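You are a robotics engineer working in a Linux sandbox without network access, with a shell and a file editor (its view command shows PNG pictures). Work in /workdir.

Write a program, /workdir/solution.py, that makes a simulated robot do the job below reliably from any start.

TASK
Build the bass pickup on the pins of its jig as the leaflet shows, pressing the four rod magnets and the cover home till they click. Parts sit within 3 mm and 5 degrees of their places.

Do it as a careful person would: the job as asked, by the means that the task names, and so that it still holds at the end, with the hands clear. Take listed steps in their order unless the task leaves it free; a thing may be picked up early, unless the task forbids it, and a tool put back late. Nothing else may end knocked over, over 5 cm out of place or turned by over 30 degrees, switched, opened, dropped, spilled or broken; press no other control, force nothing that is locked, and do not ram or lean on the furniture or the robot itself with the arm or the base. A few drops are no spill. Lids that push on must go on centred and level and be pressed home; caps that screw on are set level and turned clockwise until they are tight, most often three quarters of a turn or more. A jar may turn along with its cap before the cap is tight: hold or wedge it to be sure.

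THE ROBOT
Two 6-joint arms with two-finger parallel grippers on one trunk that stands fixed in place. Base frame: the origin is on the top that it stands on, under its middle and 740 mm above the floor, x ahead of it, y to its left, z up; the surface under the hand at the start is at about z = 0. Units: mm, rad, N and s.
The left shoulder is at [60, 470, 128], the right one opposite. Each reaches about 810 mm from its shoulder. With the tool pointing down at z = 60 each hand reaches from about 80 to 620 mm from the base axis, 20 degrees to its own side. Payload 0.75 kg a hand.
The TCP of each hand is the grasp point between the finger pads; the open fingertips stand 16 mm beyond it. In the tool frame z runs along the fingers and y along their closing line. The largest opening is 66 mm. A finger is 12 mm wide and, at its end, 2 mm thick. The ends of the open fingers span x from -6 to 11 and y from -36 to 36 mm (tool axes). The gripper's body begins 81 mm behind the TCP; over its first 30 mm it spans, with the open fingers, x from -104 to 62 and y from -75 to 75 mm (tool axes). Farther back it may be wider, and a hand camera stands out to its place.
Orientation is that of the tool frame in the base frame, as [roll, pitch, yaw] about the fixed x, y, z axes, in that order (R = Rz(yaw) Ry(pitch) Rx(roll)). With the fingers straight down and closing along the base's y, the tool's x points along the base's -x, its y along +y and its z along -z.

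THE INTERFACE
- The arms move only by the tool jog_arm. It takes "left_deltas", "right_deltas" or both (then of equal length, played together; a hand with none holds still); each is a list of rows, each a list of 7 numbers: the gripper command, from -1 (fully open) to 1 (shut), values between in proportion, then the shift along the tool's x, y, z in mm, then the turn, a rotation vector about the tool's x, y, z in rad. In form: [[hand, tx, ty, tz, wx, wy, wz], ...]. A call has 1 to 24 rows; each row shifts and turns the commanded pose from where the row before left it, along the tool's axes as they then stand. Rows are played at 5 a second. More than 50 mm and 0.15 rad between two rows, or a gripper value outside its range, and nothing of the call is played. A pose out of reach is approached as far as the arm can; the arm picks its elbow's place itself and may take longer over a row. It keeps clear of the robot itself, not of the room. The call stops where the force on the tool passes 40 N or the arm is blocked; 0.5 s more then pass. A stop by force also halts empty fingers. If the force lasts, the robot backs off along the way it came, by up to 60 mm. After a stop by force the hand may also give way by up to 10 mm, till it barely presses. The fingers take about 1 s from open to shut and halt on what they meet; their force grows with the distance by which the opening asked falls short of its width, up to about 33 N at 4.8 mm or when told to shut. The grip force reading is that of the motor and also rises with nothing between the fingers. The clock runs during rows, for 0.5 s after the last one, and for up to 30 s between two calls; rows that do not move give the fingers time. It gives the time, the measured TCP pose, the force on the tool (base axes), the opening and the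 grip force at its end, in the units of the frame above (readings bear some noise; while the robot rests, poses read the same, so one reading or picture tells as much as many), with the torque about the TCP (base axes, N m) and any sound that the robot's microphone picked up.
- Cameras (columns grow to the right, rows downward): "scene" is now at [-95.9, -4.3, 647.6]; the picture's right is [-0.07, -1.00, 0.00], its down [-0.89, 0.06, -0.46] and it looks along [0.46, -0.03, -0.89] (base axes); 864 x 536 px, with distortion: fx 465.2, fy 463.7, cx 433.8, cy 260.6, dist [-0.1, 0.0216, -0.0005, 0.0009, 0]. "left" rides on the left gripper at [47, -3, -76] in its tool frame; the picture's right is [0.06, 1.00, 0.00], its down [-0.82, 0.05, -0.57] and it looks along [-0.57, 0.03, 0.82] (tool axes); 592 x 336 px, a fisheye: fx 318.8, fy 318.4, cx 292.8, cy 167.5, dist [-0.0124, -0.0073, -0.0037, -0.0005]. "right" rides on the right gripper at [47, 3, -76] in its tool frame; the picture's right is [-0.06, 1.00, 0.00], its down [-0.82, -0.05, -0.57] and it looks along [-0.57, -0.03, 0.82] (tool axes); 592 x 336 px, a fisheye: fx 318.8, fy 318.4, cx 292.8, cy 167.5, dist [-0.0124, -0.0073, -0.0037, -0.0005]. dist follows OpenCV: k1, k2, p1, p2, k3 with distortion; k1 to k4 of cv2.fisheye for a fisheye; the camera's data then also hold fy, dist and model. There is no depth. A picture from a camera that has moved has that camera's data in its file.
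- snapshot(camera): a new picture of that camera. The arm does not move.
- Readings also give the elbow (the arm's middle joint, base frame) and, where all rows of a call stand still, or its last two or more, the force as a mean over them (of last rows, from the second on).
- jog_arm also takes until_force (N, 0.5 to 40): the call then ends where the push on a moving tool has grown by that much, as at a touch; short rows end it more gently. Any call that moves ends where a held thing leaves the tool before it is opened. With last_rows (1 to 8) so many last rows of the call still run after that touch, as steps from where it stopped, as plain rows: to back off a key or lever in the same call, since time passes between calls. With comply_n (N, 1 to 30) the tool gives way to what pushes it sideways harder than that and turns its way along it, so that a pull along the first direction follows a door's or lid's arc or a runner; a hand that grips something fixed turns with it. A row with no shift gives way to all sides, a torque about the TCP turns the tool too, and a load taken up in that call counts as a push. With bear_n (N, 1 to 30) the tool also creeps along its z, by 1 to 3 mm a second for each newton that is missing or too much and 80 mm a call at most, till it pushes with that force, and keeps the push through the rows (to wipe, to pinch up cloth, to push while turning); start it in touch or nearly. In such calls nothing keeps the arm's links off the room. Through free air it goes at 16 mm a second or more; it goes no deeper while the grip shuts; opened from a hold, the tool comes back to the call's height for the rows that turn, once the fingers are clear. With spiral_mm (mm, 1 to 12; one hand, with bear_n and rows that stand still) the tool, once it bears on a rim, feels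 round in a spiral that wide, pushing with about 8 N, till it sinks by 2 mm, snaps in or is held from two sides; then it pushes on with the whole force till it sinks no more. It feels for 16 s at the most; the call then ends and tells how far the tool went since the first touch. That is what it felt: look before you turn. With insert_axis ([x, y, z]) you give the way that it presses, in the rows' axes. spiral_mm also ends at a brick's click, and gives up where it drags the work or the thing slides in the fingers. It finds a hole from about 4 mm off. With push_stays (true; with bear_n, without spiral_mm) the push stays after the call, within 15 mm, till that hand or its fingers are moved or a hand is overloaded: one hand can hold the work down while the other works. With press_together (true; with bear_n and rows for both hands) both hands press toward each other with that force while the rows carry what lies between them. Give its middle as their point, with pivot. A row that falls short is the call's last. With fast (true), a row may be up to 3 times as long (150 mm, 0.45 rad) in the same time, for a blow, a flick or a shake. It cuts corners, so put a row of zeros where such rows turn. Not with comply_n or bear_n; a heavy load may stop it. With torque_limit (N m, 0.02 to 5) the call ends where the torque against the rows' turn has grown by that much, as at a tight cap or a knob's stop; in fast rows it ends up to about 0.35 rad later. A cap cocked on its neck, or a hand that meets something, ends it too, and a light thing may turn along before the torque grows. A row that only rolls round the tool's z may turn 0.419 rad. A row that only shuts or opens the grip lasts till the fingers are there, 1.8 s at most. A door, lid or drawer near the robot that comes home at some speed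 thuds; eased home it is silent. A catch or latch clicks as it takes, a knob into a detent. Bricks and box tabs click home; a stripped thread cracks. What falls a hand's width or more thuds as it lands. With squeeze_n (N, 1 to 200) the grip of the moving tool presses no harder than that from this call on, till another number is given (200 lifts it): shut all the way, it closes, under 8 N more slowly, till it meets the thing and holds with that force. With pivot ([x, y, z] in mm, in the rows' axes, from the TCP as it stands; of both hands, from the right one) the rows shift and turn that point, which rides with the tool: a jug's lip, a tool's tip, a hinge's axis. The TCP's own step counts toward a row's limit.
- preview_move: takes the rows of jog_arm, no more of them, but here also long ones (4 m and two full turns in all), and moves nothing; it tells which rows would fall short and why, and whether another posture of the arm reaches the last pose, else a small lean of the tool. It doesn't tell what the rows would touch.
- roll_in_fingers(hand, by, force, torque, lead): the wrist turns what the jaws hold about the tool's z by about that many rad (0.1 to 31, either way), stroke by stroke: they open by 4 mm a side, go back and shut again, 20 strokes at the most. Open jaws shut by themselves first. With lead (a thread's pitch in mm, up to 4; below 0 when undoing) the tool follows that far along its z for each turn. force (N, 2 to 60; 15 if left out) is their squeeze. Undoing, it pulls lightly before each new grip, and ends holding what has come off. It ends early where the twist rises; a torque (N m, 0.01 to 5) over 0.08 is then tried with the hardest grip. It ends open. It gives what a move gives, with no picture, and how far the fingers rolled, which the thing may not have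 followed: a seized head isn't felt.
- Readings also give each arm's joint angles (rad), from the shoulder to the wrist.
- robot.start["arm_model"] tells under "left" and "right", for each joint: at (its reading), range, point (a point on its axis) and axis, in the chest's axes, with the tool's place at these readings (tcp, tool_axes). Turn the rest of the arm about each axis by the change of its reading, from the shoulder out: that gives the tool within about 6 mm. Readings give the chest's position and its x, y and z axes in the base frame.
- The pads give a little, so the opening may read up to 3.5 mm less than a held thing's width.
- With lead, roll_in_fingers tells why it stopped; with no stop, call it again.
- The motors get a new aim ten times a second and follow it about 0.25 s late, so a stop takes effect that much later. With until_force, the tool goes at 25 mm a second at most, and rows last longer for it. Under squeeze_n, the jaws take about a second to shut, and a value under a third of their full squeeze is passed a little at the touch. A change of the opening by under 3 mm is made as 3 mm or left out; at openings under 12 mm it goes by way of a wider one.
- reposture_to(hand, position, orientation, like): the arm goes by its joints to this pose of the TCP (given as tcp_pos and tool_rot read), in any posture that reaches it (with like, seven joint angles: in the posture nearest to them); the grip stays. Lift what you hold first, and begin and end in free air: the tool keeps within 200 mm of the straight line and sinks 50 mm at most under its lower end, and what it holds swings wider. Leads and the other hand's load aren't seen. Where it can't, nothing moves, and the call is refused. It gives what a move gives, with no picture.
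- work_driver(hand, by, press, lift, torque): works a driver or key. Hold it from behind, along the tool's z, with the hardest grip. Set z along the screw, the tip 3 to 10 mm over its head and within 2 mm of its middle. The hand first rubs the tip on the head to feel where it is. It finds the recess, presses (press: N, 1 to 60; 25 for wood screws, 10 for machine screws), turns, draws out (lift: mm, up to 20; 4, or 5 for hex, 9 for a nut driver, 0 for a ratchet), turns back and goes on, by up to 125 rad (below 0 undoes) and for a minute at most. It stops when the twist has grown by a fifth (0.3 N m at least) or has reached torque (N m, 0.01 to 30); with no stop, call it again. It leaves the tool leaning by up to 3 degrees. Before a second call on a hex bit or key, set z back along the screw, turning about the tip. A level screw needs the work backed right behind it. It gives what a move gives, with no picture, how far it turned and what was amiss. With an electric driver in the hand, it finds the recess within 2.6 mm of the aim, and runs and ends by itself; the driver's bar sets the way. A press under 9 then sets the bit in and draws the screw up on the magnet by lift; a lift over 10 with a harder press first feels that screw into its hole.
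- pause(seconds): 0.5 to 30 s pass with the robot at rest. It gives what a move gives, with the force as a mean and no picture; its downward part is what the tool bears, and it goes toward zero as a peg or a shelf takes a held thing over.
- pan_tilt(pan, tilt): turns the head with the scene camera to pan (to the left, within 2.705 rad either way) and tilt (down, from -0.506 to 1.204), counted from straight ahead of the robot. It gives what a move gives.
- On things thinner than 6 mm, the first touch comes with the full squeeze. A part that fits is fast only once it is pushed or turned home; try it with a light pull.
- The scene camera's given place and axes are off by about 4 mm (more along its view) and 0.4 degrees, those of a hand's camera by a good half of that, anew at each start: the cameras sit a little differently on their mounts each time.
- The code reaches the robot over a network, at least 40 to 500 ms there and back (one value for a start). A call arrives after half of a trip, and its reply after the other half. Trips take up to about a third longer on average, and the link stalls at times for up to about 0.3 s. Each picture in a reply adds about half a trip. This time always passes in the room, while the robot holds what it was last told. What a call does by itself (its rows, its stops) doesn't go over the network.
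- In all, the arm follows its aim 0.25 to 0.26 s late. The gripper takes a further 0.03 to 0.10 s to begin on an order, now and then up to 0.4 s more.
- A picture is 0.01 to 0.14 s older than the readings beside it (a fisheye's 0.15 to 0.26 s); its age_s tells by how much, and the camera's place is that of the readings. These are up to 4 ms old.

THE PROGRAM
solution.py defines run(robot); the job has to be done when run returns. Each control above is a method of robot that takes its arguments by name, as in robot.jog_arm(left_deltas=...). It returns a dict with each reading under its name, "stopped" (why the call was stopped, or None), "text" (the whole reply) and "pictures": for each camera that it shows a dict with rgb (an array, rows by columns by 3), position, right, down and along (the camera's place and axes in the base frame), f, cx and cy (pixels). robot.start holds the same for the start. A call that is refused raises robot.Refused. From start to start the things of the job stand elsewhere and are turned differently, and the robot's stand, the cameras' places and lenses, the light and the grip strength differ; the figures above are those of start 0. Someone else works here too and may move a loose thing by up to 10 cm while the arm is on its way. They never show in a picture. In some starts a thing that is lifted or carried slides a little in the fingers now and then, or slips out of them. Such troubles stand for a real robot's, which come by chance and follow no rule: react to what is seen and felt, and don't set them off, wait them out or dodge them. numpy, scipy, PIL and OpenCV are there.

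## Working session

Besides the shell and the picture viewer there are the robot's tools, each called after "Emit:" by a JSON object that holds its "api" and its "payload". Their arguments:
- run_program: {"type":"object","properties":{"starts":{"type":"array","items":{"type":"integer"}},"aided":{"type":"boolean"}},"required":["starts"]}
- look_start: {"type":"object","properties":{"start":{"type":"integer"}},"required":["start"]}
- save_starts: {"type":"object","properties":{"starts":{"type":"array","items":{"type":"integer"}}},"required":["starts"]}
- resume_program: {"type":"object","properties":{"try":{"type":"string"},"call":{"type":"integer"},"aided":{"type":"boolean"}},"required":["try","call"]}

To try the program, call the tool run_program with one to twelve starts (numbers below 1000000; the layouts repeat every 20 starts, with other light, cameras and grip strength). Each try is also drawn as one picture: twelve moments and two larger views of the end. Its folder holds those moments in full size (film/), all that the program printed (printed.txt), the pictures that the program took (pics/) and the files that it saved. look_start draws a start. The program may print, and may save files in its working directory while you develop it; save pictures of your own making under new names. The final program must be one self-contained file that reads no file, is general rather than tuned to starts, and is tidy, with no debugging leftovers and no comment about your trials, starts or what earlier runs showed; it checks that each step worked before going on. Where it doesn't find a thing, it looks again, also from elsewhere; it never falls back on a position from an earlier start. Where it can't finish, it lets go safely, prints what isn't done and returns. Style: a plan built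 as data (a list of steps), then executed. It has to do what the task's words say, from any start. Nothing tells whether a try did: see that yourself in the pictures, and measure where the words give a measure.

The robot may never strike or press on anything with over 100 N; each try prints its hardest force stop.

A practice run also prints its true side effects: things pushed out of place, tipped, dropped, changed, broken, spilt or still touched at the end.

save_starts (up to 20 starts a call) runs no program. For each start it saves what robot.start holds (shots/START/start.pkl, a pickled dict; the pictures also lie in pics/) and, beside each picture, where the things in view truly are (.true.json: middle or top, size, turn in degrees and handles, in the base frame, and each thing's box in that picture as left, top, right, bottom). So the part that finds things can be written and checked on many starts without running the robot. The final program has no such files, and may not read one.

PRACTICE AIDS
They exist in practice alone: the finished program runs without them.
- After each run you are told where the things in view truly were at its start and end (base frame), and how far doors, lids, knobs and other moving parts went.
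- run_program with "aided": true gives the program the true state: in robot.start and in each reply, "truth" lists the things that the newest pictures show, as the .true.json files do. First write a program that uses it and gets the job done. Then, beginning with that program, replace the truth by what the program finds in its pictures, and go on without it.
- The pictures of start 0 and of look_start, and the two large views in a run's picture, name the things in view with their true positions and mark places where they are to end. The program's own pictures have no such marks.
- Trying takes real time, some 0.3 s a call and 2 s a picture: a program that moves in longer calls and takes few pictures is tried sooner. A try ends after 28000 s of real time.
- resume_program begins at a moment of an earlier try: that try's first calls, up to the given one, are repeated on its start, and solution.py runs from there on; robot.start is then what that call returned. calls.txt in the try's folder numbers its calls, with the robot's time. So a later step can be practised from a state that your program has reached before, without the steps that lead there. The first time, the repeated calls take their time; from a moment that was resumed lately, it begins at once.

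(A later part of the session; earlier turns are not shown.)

View /workdir/v/a.png

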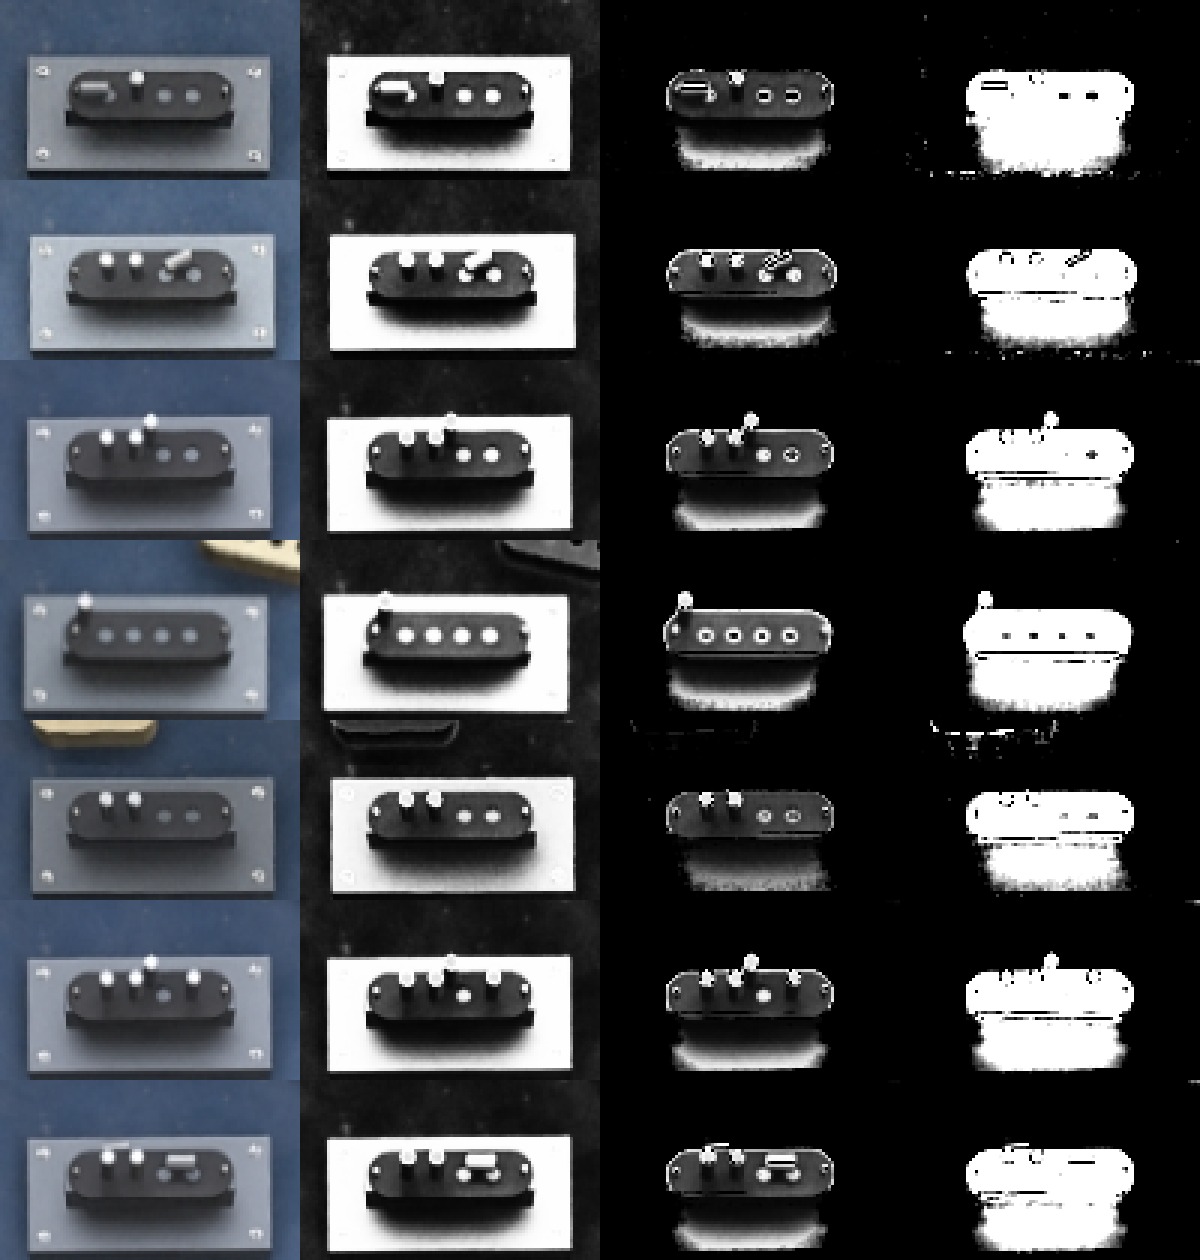

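```bash
cd /workdir/dev; ls; wc -l p*.py; cat mk.sh
```

```text
an1.py
an2.py
an3.py
an4.py
an5.py
armerr.py
armerr2.py
armerr3.py
cal.pkl
devtail.py
dv.py
e40.py
e41.py
e42.py
e43.py
e44.py
e_common.py
e_ctl.py
e_joint.py
e_mag.py
e_plate.py
e_prev.py
e_prev2.py
e_scene.py
e_spi.py
e_stiff.py
e_views.py
ed.py
exp2.py
exp_common.py
fing.py
fits.pkl
geo.py
ins.py
kin0.py
lib.py
mk.sh
mm.py
mont.py
old
p10_grasp.py
p11_job.py
p1_geom.py
p2_shapes.py
p3_view.py
p4_parts.py
p5_chart.py
p6_survey.py
p7_bench.py
p8_arm.py
p9_eyes.py
plot.py
prev.pkl
scn.py
series.pkl
so.sh
t1.py
t10.py
t11.py
t12.py
t13.py
t14.py
t15.py
t16.py
t17.py
t18.py
t19.py
t2.py
t20.py
t21.py
t22.py
t23.py
t24.py
t25.py
t26.py
t27.py
t28.py
t29.py
t3.py
t30.py
t31.py
t32.py
t33.py
t34.py
t35.py
t36.py
t37.py
t38.py
t39.py
t4.py
t40.py
t41.py
t42.py
t43.py
t44.py
t45.py
t46.py
t47.py
t48.py
t5.py
t50.py
t51.py
t52.py
t53.py
t54.py
t55.py
t56.py
t57.py
t58.py
t6.py
t60.py
t61.py
t62.py
t63.py
t64.py
t65.py
t66.py
t67.py
t68.py
t69.py
t7.py
t70.py
t71.py
t72.py
t73.py
t74.py
t75.py
t8.py
t9.py
t_col.py
t_find.py
t_sur.py
tr.sh
trk.py
trq.py
tru.py
x_head.py
zoom.py
  217 p10_grasp.py
  397 p11_job.py
  160 p1_geom.py
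  118 p2_shapes.py
  148 p3_view.py
   75 p4_parts.py
   70 p5_chart.py
   80 p6_survey.py
  127 p7_bench.py
  345 p8_arm.py
  155 p9_eyes.py
   28 plot.py
 1920 total
#!/bin/bash
cd /workdir/dev; cat $(ls p[0-9]*_*.py | sort -V | grep -v "${SKIP:-NONE}") "$@" devtail.py > ../solution.py; python3 -m py_compile ../solution.py
```

```bash
cd /workdir/dev; cat p1_geom.py p2_shapes.py p3_view.py
```

```text
from collections import namedtuple
from contextlib import suppress
from functools import lru_cache
from itertools import islice, product

import cv2
import numpy as np
from scipy import ndimage
from scipy.spatial import ConvexHull

UP = np.array([0.0, 0.0, 1.0])
DEG = np.pi / 180


# ---------------------------------------------------------------- geometry

def turn(vector):
    return cv2.Rodrigues(np.asarray(vector, float).reshape(3, 1))[0]


def turn_vector(rotation):
    skew = np.array([rotation[2, 1] - rotation[1, 2], rotation[0, 2] - rotation[2, 0],
                     rotation[1, 0] - rotation[0, 1]]) / 2
    if np.trace(rotation) > 2.99:
        return skew * (1 + skew @ skew / 6)
    return cv2.Rodrigues(np.ascontiguousarray(rotation))[0].ravel()


def about_x(angle):
    c, s = np.cos(angle), np.sin(angle)
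    return np.array([[1, 0, 0], [0, c, -s], [0, s, c]])


def about_y(angle):
    c, s = np.cos(angle), np.sin(angle)
    return np.array([[c, 0, s], [0, 1, 0], [-s, 0, c]])


def about_z(angle):
    c, s = np.cos(angle), np.sin(angle)
    return np.array([[c, -s, 0], [s, c, 0], [0, 0, 1]])


def frame(position=(0, 0, 0), rotation=np.eye(3)):
    pose = np.eye(4)
    pose[:3, :3] = rotation
    pose[:3, 3] = position
    return pose


def inverse(pose):
    return frame(-pose[:3, :3].T @ pose[:3, 3], pose[:3, :3].T)


def apply(pose, points):
    return np.asarray(points, float) @ pose[:3, :3].T + pose[:3, 3]


def shifted(pose, shift):
    return frame(pose[:3, 3] + shift, pose[:3, :3])


def nudged(pose, step):
    """The pose moved by step[:3] and turned about its own origin by step[3:], in the outer axes."""
    return frame(pose[:3, 3] + step[:3], turn(step[3:]) @ pose[:3, :3])


def offset(pose, reference):
    """The step that nudges the reference to the pose."""
    return np.r_[pose[:3, 3] - reference[:3, 3], turn_vector(pose[:3, :3] @ reference[:3, :3].T)]


def flat(x, y, z, yaw):
    return frame((x, y, z), about_z(yaw))


def yaw_of(pose):
    return np.arctan2(pose[1, 0], pose[0, 0])


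def wrap(angle, period=2 * np.pi):
    return (angle + period / 2) % period - period / 2


def norm(vector):
    return float(np.linalg.norm(vector))


def unit(vectors):
    return vectors / np.maximum(np.linalg.norm(vectors, axis=-1, keepdims=True), 1e-9)


def cross_matrix(v):
    return np.array([[0, -v[2], v[1]], [v[2], 0, -v[0]], [-v[1], v[0], 0]])


def tool_axes(heading, lean=0.0):
    """Fingers down, the camera looking toward the heading; a positive lean raises the camera's side."""
    return about_z(heading) @ about_y(np.pi + lean)


class Chain:
    """The kinematics of one arm: waist, shoulder, elbow and a wrist of three meeting axes."""

    JOINTS = [0, 1, 3, 4, 5, 6]

    def __init__(self, model, chest):
        at = np.array(model["at"])[self.JOINTS]
        points = np.array(model["point"])[self.JOINTS] + chest
        self.limits = np.array(model["range"])[self.JOINTS]
        self.side = np.sign(model["axis"][0][2])
        self.shoulder = points[1]
        self.upper = norm(points[2] - points[1])
        self.fore = norm(points[4] - points[2])
        self.hand = norm(np.array(model["tcp"]) + chest - points[4])
        azimuth = self.side * at[0]
        outward = np.array([np.cos(azimuth), np.sin(azimuth), 0])
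        self.crank = np.arctan2((points[2] - points[1]) @ outward, points[2, 2] - points[1, 2]) - at[1]

    def links(self, q):
        """The tool's pose, and each joint's axis and a point on it."""
        waist = about_z(self.side * q[0])
        fore = waist @ about_y(q[1] + q[2])
        rolled = fore @ about_z(self.side * q[3])
        tool = rolled @ about_y(q[4]) @ about_z(self.side * q[5])
        bend = q[1] + self.crank
        elbow = self.shoulder + waist @ [self.upper * np.sin(bend), 0, self.upper * np.cos(bend)]
        wrist = elbow + self.fore * fore[:, 2]
        axes = np.array([self.side * UP, waist[:, 1], waist[:, 1], self.side * fore[:, 2], rolled[:, 1],
                         self.side * tool[:, 2]])
        points = np.array([self.shoulder, self.shoulder, elbow, wrist, wrist, wrist])
        return frame(wrist + self.hand * tool[:, 2], tool), axes, points

    def pose(self, q):
        return self.links(q)[0]

    def jacobian(self, q, point):
        _, axes, points = self.links(q)
        return np.hstack([np.cross(axes, point - points), axes]).T

    def joints(self, pose):
        """The elbow-up angles for a pose, limits aside; beyond the arm's length, those of the stretched arm."""
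        reach = pose[:3, 3] - self.hand * pose[:3, 2] - self.shoulder
        azimuth = np.arctan2(reach[1], reach[0])
        cosine = (reach @ reach - self.upper ** 2 - self.fore ** 2) / (2 * self.upper * self.fore)
        bend = np.arccos(np.clip(cosine, -0.999, 0.999))
        upper = (np.arctan2(np.hypot(*reach[:2]), reach[2])
                 - np.arctan2(self.fore * np.sin(bend), self.upper + self.fore * cosine))
        wrist = (about_z(azimuth) @ about_y(upper + bend)).T @ pose[:3, :3]
        return np.array([self.side * azimuth, upper - self.crank, bend + self.crank,
                         self.side * np.arctan2(wrist[1, 2], wrist[0, 2]),
                         np.arctan2(np.hypot(wrist[0, 2], wrist[1, 2]), wrist[2, 2]),
                         self.side * np.arctan2(wrist[2, 1], -wrist[2, 0])])

    def slack(self, q):
        """How far the angles are from their ends, the trunk, a stretched elbow and a straight wrist."""
        if q is None:
            return -1.0
        return min((q - self.limits[:, 0]).min(), (self.limits[:, 1] - q).min(), 3 * (1.33 - q[0]),
                   q[2] - self.crank - 0.2, q[4] - 0.25, 2.0 - abs(q[3]))


# ---------------------------------------------------------------- shapes

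def oval(length, width, spacing=2.0, x=0.0, y=0.0):
    """Points and outward normals round an oval with half-circle ends."""
    radius, half = width / 2, (length - width) / 2
    count = max(6, int(np.pi * radius / spacing))
    angles = (np.arange(count) + 0.5) / count * np.pi - np.pi / 2
    normals = np.c_[np.cos(angles), np.sin(angles)]
    points = normals * radius + [half, 0]
    count = int(2 * half / spacing)
    if count:
        along = half - (np.arange(count) + 0.5) / count * 2 * half
        points = np.r_[points, np.c_[along, np.full(count, radius)]]
        normals = np.r_[normals, np.tile([0.0, 1.0], (count, 1))]
    return np.r_[points, -points] + [x, y], np.r_[normals, -normals]


def circle(diameter, x=0.0, y=0.0):
    return oval(diameter, diameter, 1.5, x, y)


def oblong(length, width, spacing=2.5):
    rows = []
    for size, other, normal in ((length, width, (0.0, 1.0)), (width, length, (1.0, 0.0))):
        count = int(size / spacing)
        along = ((np.arange(count) + 0.5) / count - 0.5) * size
        rows.append(np.c_[np.outer(along, normal[::-1]) + np.multiply(normal, other / 2),
                          np.tile(normal, (count, 1))])
    rows = np.vstack(rows)
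    return np.r_[rows[:, :2], -rows[:, :2]], np.r_[rows[:, 2:], -rows[:, 2:]]


class Shape:
    """A thing as the cameras see it: edges between faces, upright rods, and convex solids that hide."""

    def __init__(self):
        self.edges = np.zeros((0, 14))
        self.rods = []
        self.solids = []

    def rim(self, outline, z, facing=1, hole=False, weight=1.0, wall=0.0, slopes=(0, 90)):
        """The edge between a face that looks up or down and a wall of the given height, each with its slope."""
        points, normals = outline
        count = len(points)
        sides = np.c_[-normals if hole else normals, np.zeros(count)]
        faces = [facing * UP * np.cos(slope * DEG) + sides * np.sin(slope * DEG) for slope in slopes]
        rows = np.c_[points, np.full(count, z), np.cross(UP, sides), faces[0], faces[1],
                     np.full(count, weight), np.full(count, wall)]
        self.edges = np.r_[self.edges, rows]
        return self

    def solid(self, outline, bottom, top):
        points, normals = outline
        angles = np.arange(0, 360, 90 if len(np.unique(normals, axis=0)) == 4 else 15) * DEG
        normals = np.c_[np.cos(angles), np.sin(angles)]
        planes = np.c_[normals, np.zeros(len(angles)), -(points @ normals.T).max(axis=0)]
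        self.solids.append(np.r_[planes, [[0, 0, 1, -top], [0, 0, -1, bottom]]])
        return self

    def block(self, outline, bottom, top, foot_weight=0.3):
        self.rim(outline, top, wall=top - bottom).solid(outline, bottom, top)
        return self.rim(outline, bottom, -1, weight=foot_weight) if foot_weight else self

    def rod(self, diameter, x, y, bottom, top, weight=1.0):
        self.rods.append((np.array([x, y, bottom]), np.array([x, y, top]), diameter / 2, weight))
        return self

    def add(self, other, pose):
        rotation = pose[:3, :3]
        edges = other.edges.copy()
        edges[:, :12] = (edges[:, :12].reshape(-1, 4, 3) @ rotation.T).reshape(-1, 12)
        edges[:, :3] += pose[:3, 3]
        self.edges = np.r_[self.edges, edges]
        self.rods += [(apply(pose, a), apply(pose, b), radius, weight) for a, b, radius, weight in other.rods]
        self.solids += moved_solids(other.solids, pose)
        return self

    def outline(self, eye, others=()):
        """The edge points seen from the eye, their tangents and their weights."""
        edges = self.edges
        sight = unit(eye - edges[:, :3])
        face, side = (sight * edges[:, 6:9]).sum(axis=1), (sight * edges[:, 9:12]).sum(axis=1)
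        thin_wall = (side > 0) & (face > 0) & (np.abs(side * edges[:, 13] - 1.2) < 0.9)
        rows = [np.c_[edges[:, :6], edges[:, 12] * np.where(thin_wall, 0.3, 1)][(face > 0.05) | (side > 0.08)]]
        for bottom, top, radius, weight in self.rods:
            axis = unit(top - bottom)
            aside = unit(np.cross(axis, eye - bottom)) * radius
            count = max(2, int(norm(np.cross(top - bottom, unit(eye - bottom))) / 1.2))
            middle = bottom + np.outer((np.arange(count) + 0.5) / count, top - bottom)
            rows.append(np.c_[np.r_[middle + aside, middle - aside], np.tile(np.r_[axis, weight], (2 * count, 1))])
        rows = np.vstack(rows)
        rows = rows[~hidden(rows[:, :3], eye, self.solids, -0.6) & ~hidden(rows[:, :3], eye, others, 0.8)]
        return rows[:, :3], rows[:, 3:6], rows[:, 6]


def moved_solids(solids, pose):
    back = inverse(pose)
    return [planes @ back for planes in solids]


def hull(points):
    return np.unique(np.round(ConvexHull(points).equations, 6), axis=0)


def hidden(points, eye, solids, growth):
    """Which points lie behind any of the convex solids, each grown by so many mm."""
    result = np.zeros(len(points), bool)
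    for planes in solids:
        start = points @ planes[:, :3].T + planes[:, 3] - growth
        rate = (eye - points) @ planes[:, :3].T
        rate[np.abs(rate) < 1e-9] = 1e-9
        crossing = -start / rate
        enter = np.where(rate < 0, crossing, 0).max(axis=1, initial=0)
        leave = np.where(rate > 0, crossing, 1).min(axis=1, initial=1)
        result |= enter < leave
    return result


# ---------------------------------------------------------------- pictures

class View:
    """One picture with its camera; poses of things are given in the camera's axes."""

    def __init__(self, picture):
        self.rgb = np.asarray(picture["rgb"], np.float32)
        self.smooth = cv2.GaussianBlur(self.rgb, (0, 0), 0.7)
        left, _, right = np.linalg.svd(np.array([picture["right"], picture["down"], picture["along"]]).T)
        self.pose = frame(picture["position"], left @ right)
        self.focal = np.array([picture["f"], picture.get("fy", picture["f"])])
        self.centre = np.array([picture["cx"], picture["cy"]])
        self.dist = np.r_[picture.get("dist", []), np.zeros(5)][:5]
        self.fisheye = picture.get("model") == "fisheye"

    def project(self, points):
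        k = self.dist
        if self.fisheye:
            radius = np.maximum(np.hypot(points[..., 0], points[..., 1]), 1e-9)
            angle = np.arctan2(radius, points[..., 2])
            square = np.minimum(angle ** 2, 1.7)
            bent = angle * (1 + square * (k[0] + square * (k[1] + square * (k[2] + square * k[3]))))
            return points[..., :2] * (bent / radius)[..., None] * self.focal + self.centre
        depth = np.maximum(points[..., 2], 1e-3)
        x, y = points[..., 0] / depth, points[..., 1] / depth
        square = np.minimum(x * x + y * y, 2.5)
        radial = 1 + square * (k[0] + square * (k[1] + square * k[4]))
        bent = np.stack([x * radial + 2 * k[2] * x * y + k[3] * (square + 2 * x * x),
                         y * radial + k[2] * (square + 2 * y * y) + 2 * k[3] * x * y], axis=-1)
        return bent * self.focal + self.centre

    def inside(self, pixels, border=3):
        height, width = self.rgb.shape[:2]
        return ((pixels > border) & (pixels < [width - 1 - border, height - 1 - border])).all(axis=-1)

    def colours(self, pixels, image=None):
        return cv2.remap(self.smooth if image is None else image, pixels.astype(np.float32), None,
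                         cv2.INTER_LINEAR, borderMode=cv2.BORDER_REPLICATE)

    def contour(self, shape, pose, blockers=(), border=3):
        """A shape's visible edge points: in its own axes, as pixels, their pixel normals, their weights."""
        back = inverse(pose)
        points, tangents, weights = shape.outline(back[:3, 3], moved_solids(blockers, back))
        pixels = self.project(apply(pose, points))
        along = self.project(apply(pose, points + 0.1 * tangents)) - pixels
        keep = self.inside(pixels, border)
        spacing = np.minimum(np.linalg.norm(along, axis=1) * 10, 1)
        return points[keep], pixels[keep], (unit(along)[:, ::-1] * [1, -1])[keep], (weights * spacing)[keep]

    def edge_offsets(self, pixels, normals, reach):
        """How far along each normal the likeliest edge lies, and its strength."""
        steps = np.arange(-reach - 1.5, reach + 1.6, 0.5)
        line = pixels[:, None] + normals[:, None] * steps[:, None]
        aside = (normals[:, ::-1] * [0.8, -0.8])[:, None]
        profile = (self.colours(line + aside) + self.colours(line - aside)) / 2
        slope = np.linalg.norm(profile[:, 2:] - profile[:, :-2], axis=2)
        before, here, after = slope[:, :-2], slope[:, 1:-1], slope[:, 2:]
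        steps = steps[2:-2]
        peaks = np.where((here >= before) & (here > after), here, 0)
        best = (np.sqrt(peaks) * np.exp(-0.5 * (steps / reach) ** 2)).argmax(axis=1)
        at = np.arange(len(pixels)), best
        bend = np.minimum(before[at] - 2 * here[at] + after[at], -1e-6)
        return steps[best] + 0.25 * np.clip((before[at] - after[at]) / bend, -1, 1), peaks[at]

    def pixel_rates(self, pose, points, normals):
        """Pixels moved along the normals for each unit of a nudge of the pose."""
        seen = apply(pose, points)
        pixels = self.project(seen)
        rates = np.stack([((self.project(seen + 0.01 * axis) - pixels) * normals).sum(axis=1) * 100
                          for axis in np.eye(3)], axis=1)
        return np.c_[rates, np.cross(seen - pose[:3, 3], rates)]

    def refine(self, shape, pose, prior, spread, blockers=(), reaches=(6, 4, 3, 2, 2, 1.5, 1.5)):
        """Fits a shape's edges to the picture's, given a prior pose and its covariance."""
        stiffness = np.linalg.inv(spread)
        fit = Fit(pose, np.zeros((6, 6)), 0.0, 0.0)
        for reach in reaches:
            points, pixels, normals, weights = self.contour(shape, pose, blockers)
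            if len(points) < 6:
                return Fit(pose, np.zeros((6, 6)), 0.0, 0.0)
            offsets, strength = self.edge_offsets(pixels, normals, reach)
            rates = self.pixel_rates(pose, points, normals)
            trust = weights * np.clip((strength - 2) / 10, 0, 1)
            drift, step = offset(pose, prior), np.zeros(6)
            for scale in (reach / 2, reach / 3, max(reach / 4, 0.45)):
                heed = EDGE_WEIGHT * trust / (1 + ((offsets - rates @ step) / scale) ** 2) ** 2
                information = rates.T @ (rates * heed[:, None])
                step = np.linalg.solve(information + stiffness, rates.T @ (heed * offsets) - stiffness @ drift)
            pose = nudged(pose, step)
            support = float((trust * np.exp(-0.5 * ((offsets - rates @ step) / 0.8) ** 2)).sum())
            fit = Fit(pose, information, support / weights.sum(), support)
        return fit

    def likely_shifts(self, shape, pose, spread, blockers, count):
        """The nudges within the prior that slide the shape's outline onto the most edges."""
        points, pixels, normals, weights = self.contour(shape, pose, blockers, border=-20)
        if len(points) < 6:
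            return []
        middle = points.mean(axis=0, keepdims=True)
        rates = np.vstack([self.pixel_rates(pose, middle, axis[None]) for axis in np.eye(2)])
        scatter = rates @ spread @ rates.T + np.eye(2)
        spans = np.minimum(3 * np.sqrt(np.diag(scatter)), 70)
        grid = np.stack(np.meshgrid(*[np.arange(-span, span + 1, 1.5) for span in spans]), axis=-1)
        gradients = [cv2.GaussianBlur(cv2.Sobel(self.rgb, cv2.CV_32F, dx, 1 - dx) / 8, (0, 0), 1.3) for dx in (1, 0)]
        score = np.zeros(grid.shape[:2])
        for i in range(0, len(points), 1 + len(points) // 120):
            across, down = (self.colours(pixels[i] + grid, image) for image in gradients)
            normal = np.linalg.norm(across * normals[i, 0] + down * normals[i, 1], axis=2)
            tangent = np.linalg.norm(across * normals[i, 1] - down * normals[i, 0], axis=2)
            score += weights[i] * np.tanh(np.maximum(normal - tangent, 0) / 8) * self.inside(pixels[i] + grid, 0)
        score *= np.exp(-0.03 * ((grid @ np.linalg.inv(scatter)) * grid).sum(axis=2))
        peaks = np.argwhere((score == ndimage.maximum_filter(score, 5)) & (score > 0))
        peaks = sorted(peaks, key=lambda at: -score[tuple(at)])[:count]
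        return [spread @ rates.T @ np.linalg.solve(scatter, grid[tuple(at)]) for at in peaks]

    def locate(self, shape, prior, spread, blockers=(), tries=3, rounds=1):
        """The best fit of a shape that is expected near the prior pose."""
        stiffness = np.linalg.inv(spread)

        def merit(fit):
            drift = offset(fit.pose, prior)
            return np.sqrt(fit.support * fit.match) * np.exp(-0.008 * drift @ stiffness @ drift)
        best, start = self.refine(shape, prior, prior, spread, blockers), prior
        for _ in range(rounds):
            starts = [nudged(start, step) for step in self.likely_shifts(shape, start, spread, blockers, tries)]
            best = max([best] + [self.refine(shape, pose, prior, spread, blockers) for pose in starts], key=merit)
            wider = self.refine(shape, best.pose, prior, spread, blockers, (12, 8, 5, 3, 2, 1.5, 1.5))
            best = max(best, wider, key=merit)
            start = best.pose
        return best


EDGE_WEIGHT = 0.5


class Fit:
    """A fitted pose, what the picture tells of it, and the share and number of its edges that were found."""

    def __init__(self, pose, information, match, support):
        self.pose, self.information, self.match, self.support = pose, information, match, support


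def spread_of(shift, angle, rotation=np.eye(3)):
    """The covariance of a pose from its errors along and about the given axes (mm, degrees)."""
    axes = np.kron(np.eye(2), rotation)
    return axes @ np.diag(np.r_[np.ones(3) * shift, np.ones(3) * angle * DEG] ** 2) @ axes.T
```

```bash
cd /workdir/dev; cat p4_parts.py p5_chart.py
```

```text
# ---------------------------------------------------------------- the things on the bench

PITCH = 19.0
HOLES = [(k - 1.5) * PITCH for k in range(4)]
PINS = [-50.0, 50.0]
SCREWS = list(product((-74, 74), (-29, 29)))
BAR_TOP, PIN_TOP, RIB_TOP = 30.0, 38.0, 16.0
MAGNET_WIDTH, MAGNET_LENGTH, BEVEL = 9.5, 19.0, 0.82


class Kind:
    """A flat-topped thing, its origin under its middle and x along its length.

    A paint is a brightness, warmth and greenness against the mat's, then a tolerance for each."""

    def __init__(self, name, size, paints, rounded=True, holes=(), bite=0.0):
        self.name, self.paints, self.holes, self.bite = name, np.array(paints), holes, bite
        self.length, self.width, self.height = size
        self.outline = (oval if rounded else oblong)(self.length, self.width)
        self.yaws = np.arange(0, 180, 7.5) * DEG
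        self.lying = np.eye(4)
        self.shape = Shape().block(self.outline, 0, self.height)
        for hole in holes:
            self.shape.rim(hole, self.height, hole=True, wall=2)
        self.screens = self.shape.solids


def row_of_holes(diameter):
    return [circle(diameter, x) for x in HOLES]


WINDOW = 4.3
ROUND_THE_HOLES = ([[(0, side, 0, WINDOW)] for side in (-1, 1)]
                   + [[(-1, 0, 0, x - PITCH + WINDOW), (1, 0, 0, WINDOW - x)] for x in HOLES + [HOLES[-1] + PITCH]])

LONG_PLATE = Kind("long plate", (112, 32, 2), [(-0.2, 0.45, 0, 0.25, 0.18, 0.1)], bite=-5.3,
                  holes=row_of_holes(9.5) + [circle(4.3, x) for x in PINS])
SHORT_PLATE = Kind("short plate", (83, 26, 2), [(0, 1.3, -0.32, 0.3, 0.35, 0.14)], bite=-3.5,
                   holes=row_of_holes(9.9))
SHORT_PLATE.screens = [np.r_[SHORT_PLATE.shape.solids[0], cuts] for cuts in ROUND_THE_HOLES]
COIL = Kind("coil", (82, 24.8, 11), [(0.3, 1.6, 0, 0.5, 0.4, 0.14), (1.0, 0.95, 0.08, 0.3, 0.3, 0.1)], bite=3.0,
            holes=[oval(69, 11.8)])
COVER = Kind("cover", (88.7, 31.8, 15), [(0.9, 0.66, 0.06, 0.25, 0.16, 0.1)], bite=4.0, holes=row_of_holes(10.2))

MAGNET = Kind("magnet", (MAGNET_LENGTH, MAGNET_WIDTH, 6), [(0.75, 0.4, 0, 0.4, 0.17, 0.08)])
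MAGNET.outline = oblong(MAGNET_LENGTH, MAGNET_WIDTH - 1.5)
MAGNET.lying = frame((0, 0, MAGNET_WIDTH / 2), about_y(np.pi / 2))
MAGNET.shape = Shape().rod(MAGNET_WIDTH, 0, 0, 1 - MAGNET_LENGTH / 2, MAGNET_LENGTH / 2 - 1)
MAGNET.shape.solid(circle(MAGNET_WIDTH), -MAGNET_LENGTH / 2, MAGNET_LENGTH / 2)
for end in (-1, 1):
    MAGNET.shape.rim(circle(MAGNET_WIDTH - 2 * BEVEL), end * MAGNET_LENGTH / 2, end, slopes=(0, 45))
    MAGNET.shape.rim(circle(MAGNET_WIDTH), end * (MAGNET_LENGTH / 2 - BEVEL), end, slopes=(45, 90))

MAGNET.screens = MAGNET.shape.solids

WOOD = [(0.45, 0.95, 0.06, 0.25, 0.2, 0.1)]
BOARD = Kind("parts board", (150, 150, 8), WOOD, rounded=False)
RACK = Kind("magnet rack", (150, 50, 8), WOOD, rounded=False)
RACK.shape.block(oblong(140, 26), RACK.height, 13, 0)

LEAFLET = Kind("leaflet", (430, 60, 0), [(0.7, 0.53, 0.01, 0.3, 0.15, 0.08)], rounded=False)
LEAFLET.yaws = np.arange(-135, -44, 3) * DEG
LEAFLET.shape = Shape().add(Shape().rim(oblong(420, 306, 6), 0), frame((0, 46.5, 132.5), about_x(60 * DEG)))
LEAFLET_ROOM = hull([(x, y, z) for x in (-220, 220) for y, z in ((-42, 0), (120, 280), (175, 280), (175, 0))])

JIG = Kind("jig", (169.6, 79.6, 11.9), [(0.3, 0.38, 0, 0.7, 0.12, 0.07)], rounded=False)
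JIG.shape.block(oblong(115.4, 19.8), JIG.height, BAR_TOP, 0)
for pin in PINS:
    JIG.shape.rod(3.8, pin, 0, BAR_TOP + 0.5, PIN_TOP - 2).solid(circle(3.8, pin), BAR_TOP, PIN_TOP)
for screw in SCREWS:
    JIG.shape.rim(circle(8.6, *screw), JIG.height + 0.3, weight=0.5)

PARTS = (LONG_PLATE, SHORT_PLATE, COIL, COVER, MAGNET)


class Chart:
    """A picture laid out on the bench as seen from above, in which things are sought by paint and outline."""

    STEP = 2.0
    TONES = np.array([[1 / 3, 1, -0.5], [1 / 3, 0, 1], [1 / 3, -1, -0.5]])

    def __init__(self, view, bounds, earlier=None):
        self.view, self.camera, self.earlier = view, view.pose, earlier
        self.grid = np.stack(np.meshgrid(*[np.arange(*span, self.STEP) for span in bounds], indexing="ij"), axis=-1)
        colours, seen = self.colours(0.0)
        blue = seen & (colours[..., 2] > 1.15 * colours[..., 0]) & (colours[..., 2] > colours[..., 1])
        self.mat = np.median(colours[blue] if blue.sum() > 500 else colours.reshape(-1, 3), axis=0)

    def colours(self, height):
        points = apply(inverse(self.camera), np.dstack([self.grid, np.full(self.grid.shape[:2], height)]))
        pixels = self.view.project(points)
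        return self.view.colours(pixels, self.view.rgb) + 4, self.view.inside(pixels, 0) & (points[..., 2] > 0)

    def far_edge(self):
        """The x at which the mat ends."""
        colours, seen = self.colours(0.0)
        mat = seen & (np.abs(np.log(colours / self.mat) @ self.TONES[:, 1]) < 0.18)
        return self.grid[np.nonzero(mat.mean(axis=1) > 0.15)[0].max(initial=0), 0, 0]

    def likeness(self, paints, height, fresh):
        """How well each spot fits the paints; if a fresh thing is sought, only where the picture has changed."""
        colours, seen = self.colours(height)
        if fresh and self.earlier:
            change = np.log(colours / self.mat) - np.log(self.earlier.colours(height)[0] / self.earlier.mat)
            seen = seen * np.clip(np.linalg.norm(change, axis=2) / 0.2 - 0.7, 0, 1)
        tones = np.log(colours / self.mat) @ self.TONES
        misfit = np.min([(((tones - paint[:3]) / paint[3:]) ** 2).sum(axis=2) for paint in paints], axis=0)
        return np.float32(seen / (1 + misfit ** 2 / 9))

    def stencil(self, kind, yaw):
        """Weights that sum to one on the thing's face and to minus one round about it."""
        half = int(np.hypot(kind.length, kind.width) / 2 / self.STEP) + 7
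        fine = np.zeros((3 * (2 * half + 1),) * 2, np.uint8)
        for (points, _), value in [(kind.outline, 255)] + [(hole, 0) for hole in kind.holes]:
            corners = (points @ about_z(yaw)[:2, :2].T / self.STEP + half) * 3 + 1
            cv2.fillConvexPoly(fine, cv2.convexHull(np.int32(corners[:, ::-1] * 16)), value, cv2.LINE_8, 4)
        face = cv2.resize(fine, None, fx=1 / 3, fy=1 / 3, interpolation=cv2.INTER_AREA) / 255
        around = (ndimage.distance_transform_edt(face < 0.5) < 4.5) & (face < 0.1)
        return np.float32(face / face.sum() - around / around.sum())

    def candidates(self, kind, base, count, fresh):
        """The best scores and poses for a thing that lies on something of the given height."""
        likeness = self.likeness(kind.paints, base + kind.height, fresh)
        scores = np.array([cv2.filter2D(likeness, -1, self.stencil(kind, yaw), borderType=cv2.BORDER_REPLICATE)
                           for yaw in kind.yaws])
        best = scores.max(axis=0)
        peaks = np.argwhere((best == ndimage.maximum_filter(best, 9)) & (best > 0.1))
        peaks = sorted(map(tuple, peaks), key=lambda at: -best[at])[:count]
        return [(float(best[at]), flat(*self.grid[at], base, kind.yaws[scores[:, at[0], at[1]].argmax()]) @ kind.lying)
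                for at in peaks]

    def find(self, kind, base=0.0, count=4, fresh=False):
        """The candidates with their edges fitted, as merit and pose, the best first."""
        spread = spread_of([4, 4, 0.3], [0.1, 0.1, 4], self.camera[:3, :3].T)
        found = []
        for score, pose in self.candidates(kind, base, count, fresh):
            prior = inverse(self.camera) @ pose
            if kind is MAGNET:
                found.append((score, pose))
            else:
                fit = self.view.locate(kind.shape, prior, spread, tries=1)
                found.append((np.sqrt(score) * fit.match, self.camera @ fit.pose))
        return sorted(found, key=lambda entry: -entry[0])
```

```bash
cd /workdir/dev; cat p6_survey.py p7_bench.py
```

```text
# ---------------------------------------------------------------- where the hands truly are

HANDS = ("left", "right")
CAMERA_PLACES = {"left": (47, -3, -76), "right": (47, 3, -76)}
JITTER = spread_of(0.3, 0.12)


def tool_reading(reply, hand):
    roll, pitch, yaw = reply[hand + "_tool_rot"]
    return frame(reply[hand + "_tcp_pos"], about_z(yaw) @ about_y(pitch) @ about_x(roll))


def in_axes(rotation):
    """Takes nudges from the outer axes to the given ones."""
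    return np.kron(np.eye(2), rotation.T)


class Survey:
    """The errors of both arms' joints and camera mounts and the jig's place, fitted to all sightings of the jig."""

    ARM_SPREAD = np.r_[np.array([1, 1, 1.2, 2, 2, 2]) * DEG, 2.2, 2.2, 4.0, np.full(3, 0.3 * DEG)]
    JIG_SPREAD = np.r_[6, 6, 0.3, 0.05 * DEG, 0.05 * DEG, 1.5 * DEG]

    def __init__(self, start):
        self.chains, self.mounts = {}, {}
        for hand in HANDS:
            self.chains[hand] = Chain(start["arm_model"][hand], np.array(start["chest position"]))
            mount = inverse(tool_reading(start, hand)) @ View(start["pictures"][hand]).pose
            self.mounts[hand] = frame(CAMERA_PLACES[hand], mount[:3, :3])
        self.stiffness = np.diag(np.r_[self.ARM_SPREAD, self.ARM_SPREAD, self.JIG_SPREAD] ** -2.0)
        self.spread = np.linalg.inv(self.stiffness)
        self.errors = np.zeros(30)
        self.sightings = []
        self.first_jig = flat(300, 0, 0, np.pi / 2)

    @property
    def jig(self):
        return nudged(self.first_jig, self.errors[24:])

    def joint_errors(self, hand):
        return self.errors[12 * HANDS.index(hand):][:6]

    def mount(self, hand):
        error = self.errors[12 * HANDS.index(hand) + 6:][:6]
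        return self.mounts[hand] @ nudged(np.eye(4), error)

    def camera(self, hand, q):
        return self.chains[hand].pose(q + self.joint_errors(hand)) @ self.mount(hand)

    def expect(self, hand, q, pose=None):
        """The pose of a thing, or else of the jig, in the camera's axes, and how it changes with the errors."""
        camera = self.camera(hand, q)
        rates = np.zeros((6, 30))
        if pose is None:
            pose, rates[:, 24:] = self.jig, np.eye(6)
        lever = np.eye(6)
        lever[:3, 3:] = -cross_matrix(pose[:3, 3] - camera[:3, 3])
        first = 12 * HANDS.index(hand)
        rates[:, first:first + 6] = -self.chains[hand].jacobian(q + self.joint_errors(hand), pose[:3, 3])
        rates[:, first + 6:first + 12] = -lever @ in_axes(camera[:3, :3]).T
        return inverse(camera) @ pose, in_axes(camera[:3, :3]) @ rates

    def doubt(self, rates):
        return rates @ self.spread @ rates.T + JITTER

    def add(self, hand, q, fit, prior, spread):
        """Takes in a sighting of the jig that was fitted with the given prior."""
        pull = np.linalg.solve(spread, offset(fit.pose, prior))
        soften = np.linalg.inv(np.eye(6) + fit.information @ JITTER)
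        self.sightings.append((hand, q, fit.pose, soften @ fit.information, soften @ pull))
        for _ in range(3):
            information, drive = self.stiffness.copy(), -self.stiffness @ self.errors
            for hand, q, pose, weight, pull in self.sightings:
                expected, rates = self.expect(hand, q)
                information += rates.T @ weight @ rates
                drive += rates.T @ (weight @ offset(pose, expected) + pull)
            self.spread = np.linalg.inv(information)
            self.errors = self.errors + self.spread @ drive


# ---------------------------------------------------------------- the bench and the room on it

FINGERTIP = 16.0
TIP_CORNERS = (-1.6, 8.3)
WIDEST = 66.0


def finger_section(back, opening, side):
    """The corners of a finger so many mm behind its tip, in the tool's axes."""
    return np.array([[x, side * (opening / 2 + y), FINGERTIP - back]
                     for x in (TIP_CORNERS[0] - 0.35 * back, TIP_CORNERS[1] + 0.19 * back)
                     for y in (0, 2 + 0.46 * back)])


def finger_solids(opening):
    """What the fingers hide from the hand's camera, in the tool's axes."""
    blades = [np.vstack([finger_section(back, opening, side) for back in (0, 60)]) for side in (-1, 1)]
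    roots = [[(x, side * (opening / 2 + y), z) for x in (-25, 22) for y in (6, 45) for z in (-16, -60)]
             for side in (-1, 1)]
    return [hull(points) for points in blades + roots]


@lru_cache(maxsize=None)
def hand_balls(opening):
    """Balls that cover the hand, as rows of place and radius in the tool's axes."""
    rows = []
    for back in (0, 3, 6, 10, 15, 21, 28, 37, 48, 62, 78):
        for side in (-1, 1):
            corners = finger_section(back, opening, side)
            points = np.r_[corners, (corners[:2] + corners[2:]) / 2]
            rows += [(*point, 1.5 + 0.1 * back) for point in points]
    rows += [(x, y, z, 10) for x in (-45, -10, 25, 55) for y in np.linspace(-75, 75, 7) for z in (-81, -111)]
    rows += [(x, y, z, 10) for y in (-22, 0, 22)
             for x, z in ((45, -72), (62, -78), (66, -100), (-65, -86), (-85, -90), (-104, -94), (-115, -118))]
    rows += [(0, 0, z, 55) for z in (-140, -170, -200)] + [(-70, 0, -135, 45)]
    return np.array(rows)


class Obstacles:
    """Convex solids, gathered to tell the room that balls have among them."""

    def __init__(self, solids):
        self.planes = np.float32(np.vstack(solids))
        self.starts = np.cumsum([0] + [len(planes) for planes in solids[:-1]])

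    def gaps(self, points):
        heights = self.planes[:, :3] @ np.float32(points).T + self.planes[:, 3:]
        return np.maximum.reduceat(heights, self.starts).min(axis=0)

    def room(self, balls):
        return float((self.gaps(balls[:, :3]) - balls[:, 3]).min())


class Thing:
    """A thing with its pose, the covariance of that, and the height of the floor beside it."""

    def __init__(self, kind, pose, spread=None, floor=0.0):
        self.kind, self.shape, self.floor = kind, kind.shape, floor
        self.pose = self.first_pose = pose
        self.spread = spread_of([7, 7, 1.5], [1, 1, 10 if kind is MAGNET else 3]) if spread is None else spread

    @property
    def place(self):
        return self.pose[:3, 3]

    @property
    def axis(self):
        return self.pose[:3, 2 if self.kind is MAGNET else 0]

    @property
    def heading(self):
        return np.arctan2(self.axis[1], self.axis[0])

    @property
    def stands(self):
        return abs(self.axis[2]) > 0.7

    def is_like(self, other):
        """Whether both were first seen as the same kind of thing in the same pose."""
        step = offset(self.first_pose, other.first_pose)
        return self.kind is other.kind and norm(step[:3]) < 3 and abs(wrap(norm(step[3:]), np.pi)) < 9 * DEG

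    def gap(self, point):
        return float(Obstacles(self.solids()).gaps([point])[0])

    def solids(self):
        return moved_solids([LEAFLET_ROOM] if self.kind is LEAFLET else self.shape.solids, self.pose)


class Bench:
    """What lies about, what is built on the jig so far, and what has been heard."""

    SILL_OVERHANG = 40.0

    def __init__(self, survey):
        self.survey = survey
        self.things = []
        self.built = []
        self.snaps = self.pops = 0
        self.far_edge = 900.0
        fixed = Shape().solid(circle(56), 0, 700).solid(circle(125), 0, 45)
        for chain in survey.chains.values():
            fixed.solid(circle(250, *chain.shoulder[:2]), 0, 25).solid(circle(170, *chain.shoulder[:2]), 0, 170)
        self.robot_solids = fixed.solids

    def all(self, kind):
        return [thing for thing in self.things if thing.kind is kind]

    def work(self):
        """The jig with what is built on it, as one thing."""
        work = Thing(JIG, self.survey.jig, spread_of(1.2, 0.25))
        work.shape = Shape().add(JIG.shape, np.eye(4))
        for thing in self.built:
            work.shape.add(thing.shape, thing.pose)
        return work

    def loose_solids(self, without=None):
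        return [planes for thing in self.things if thing is not without for planes in thing.solids()]

    def solids(self, without=None):
        return self.loose_solids(without) + self.work().solids()

    def obstacles(self, without=None):
        mat, wall = np.array([[[0, 0, 1, 4.0]], [[-1, 0, 0, self.far_edge - self.SILL_OVERHANG]]])
        return Obstacles(self.solids(without) + self.robot_solids + [mat, wall])
```

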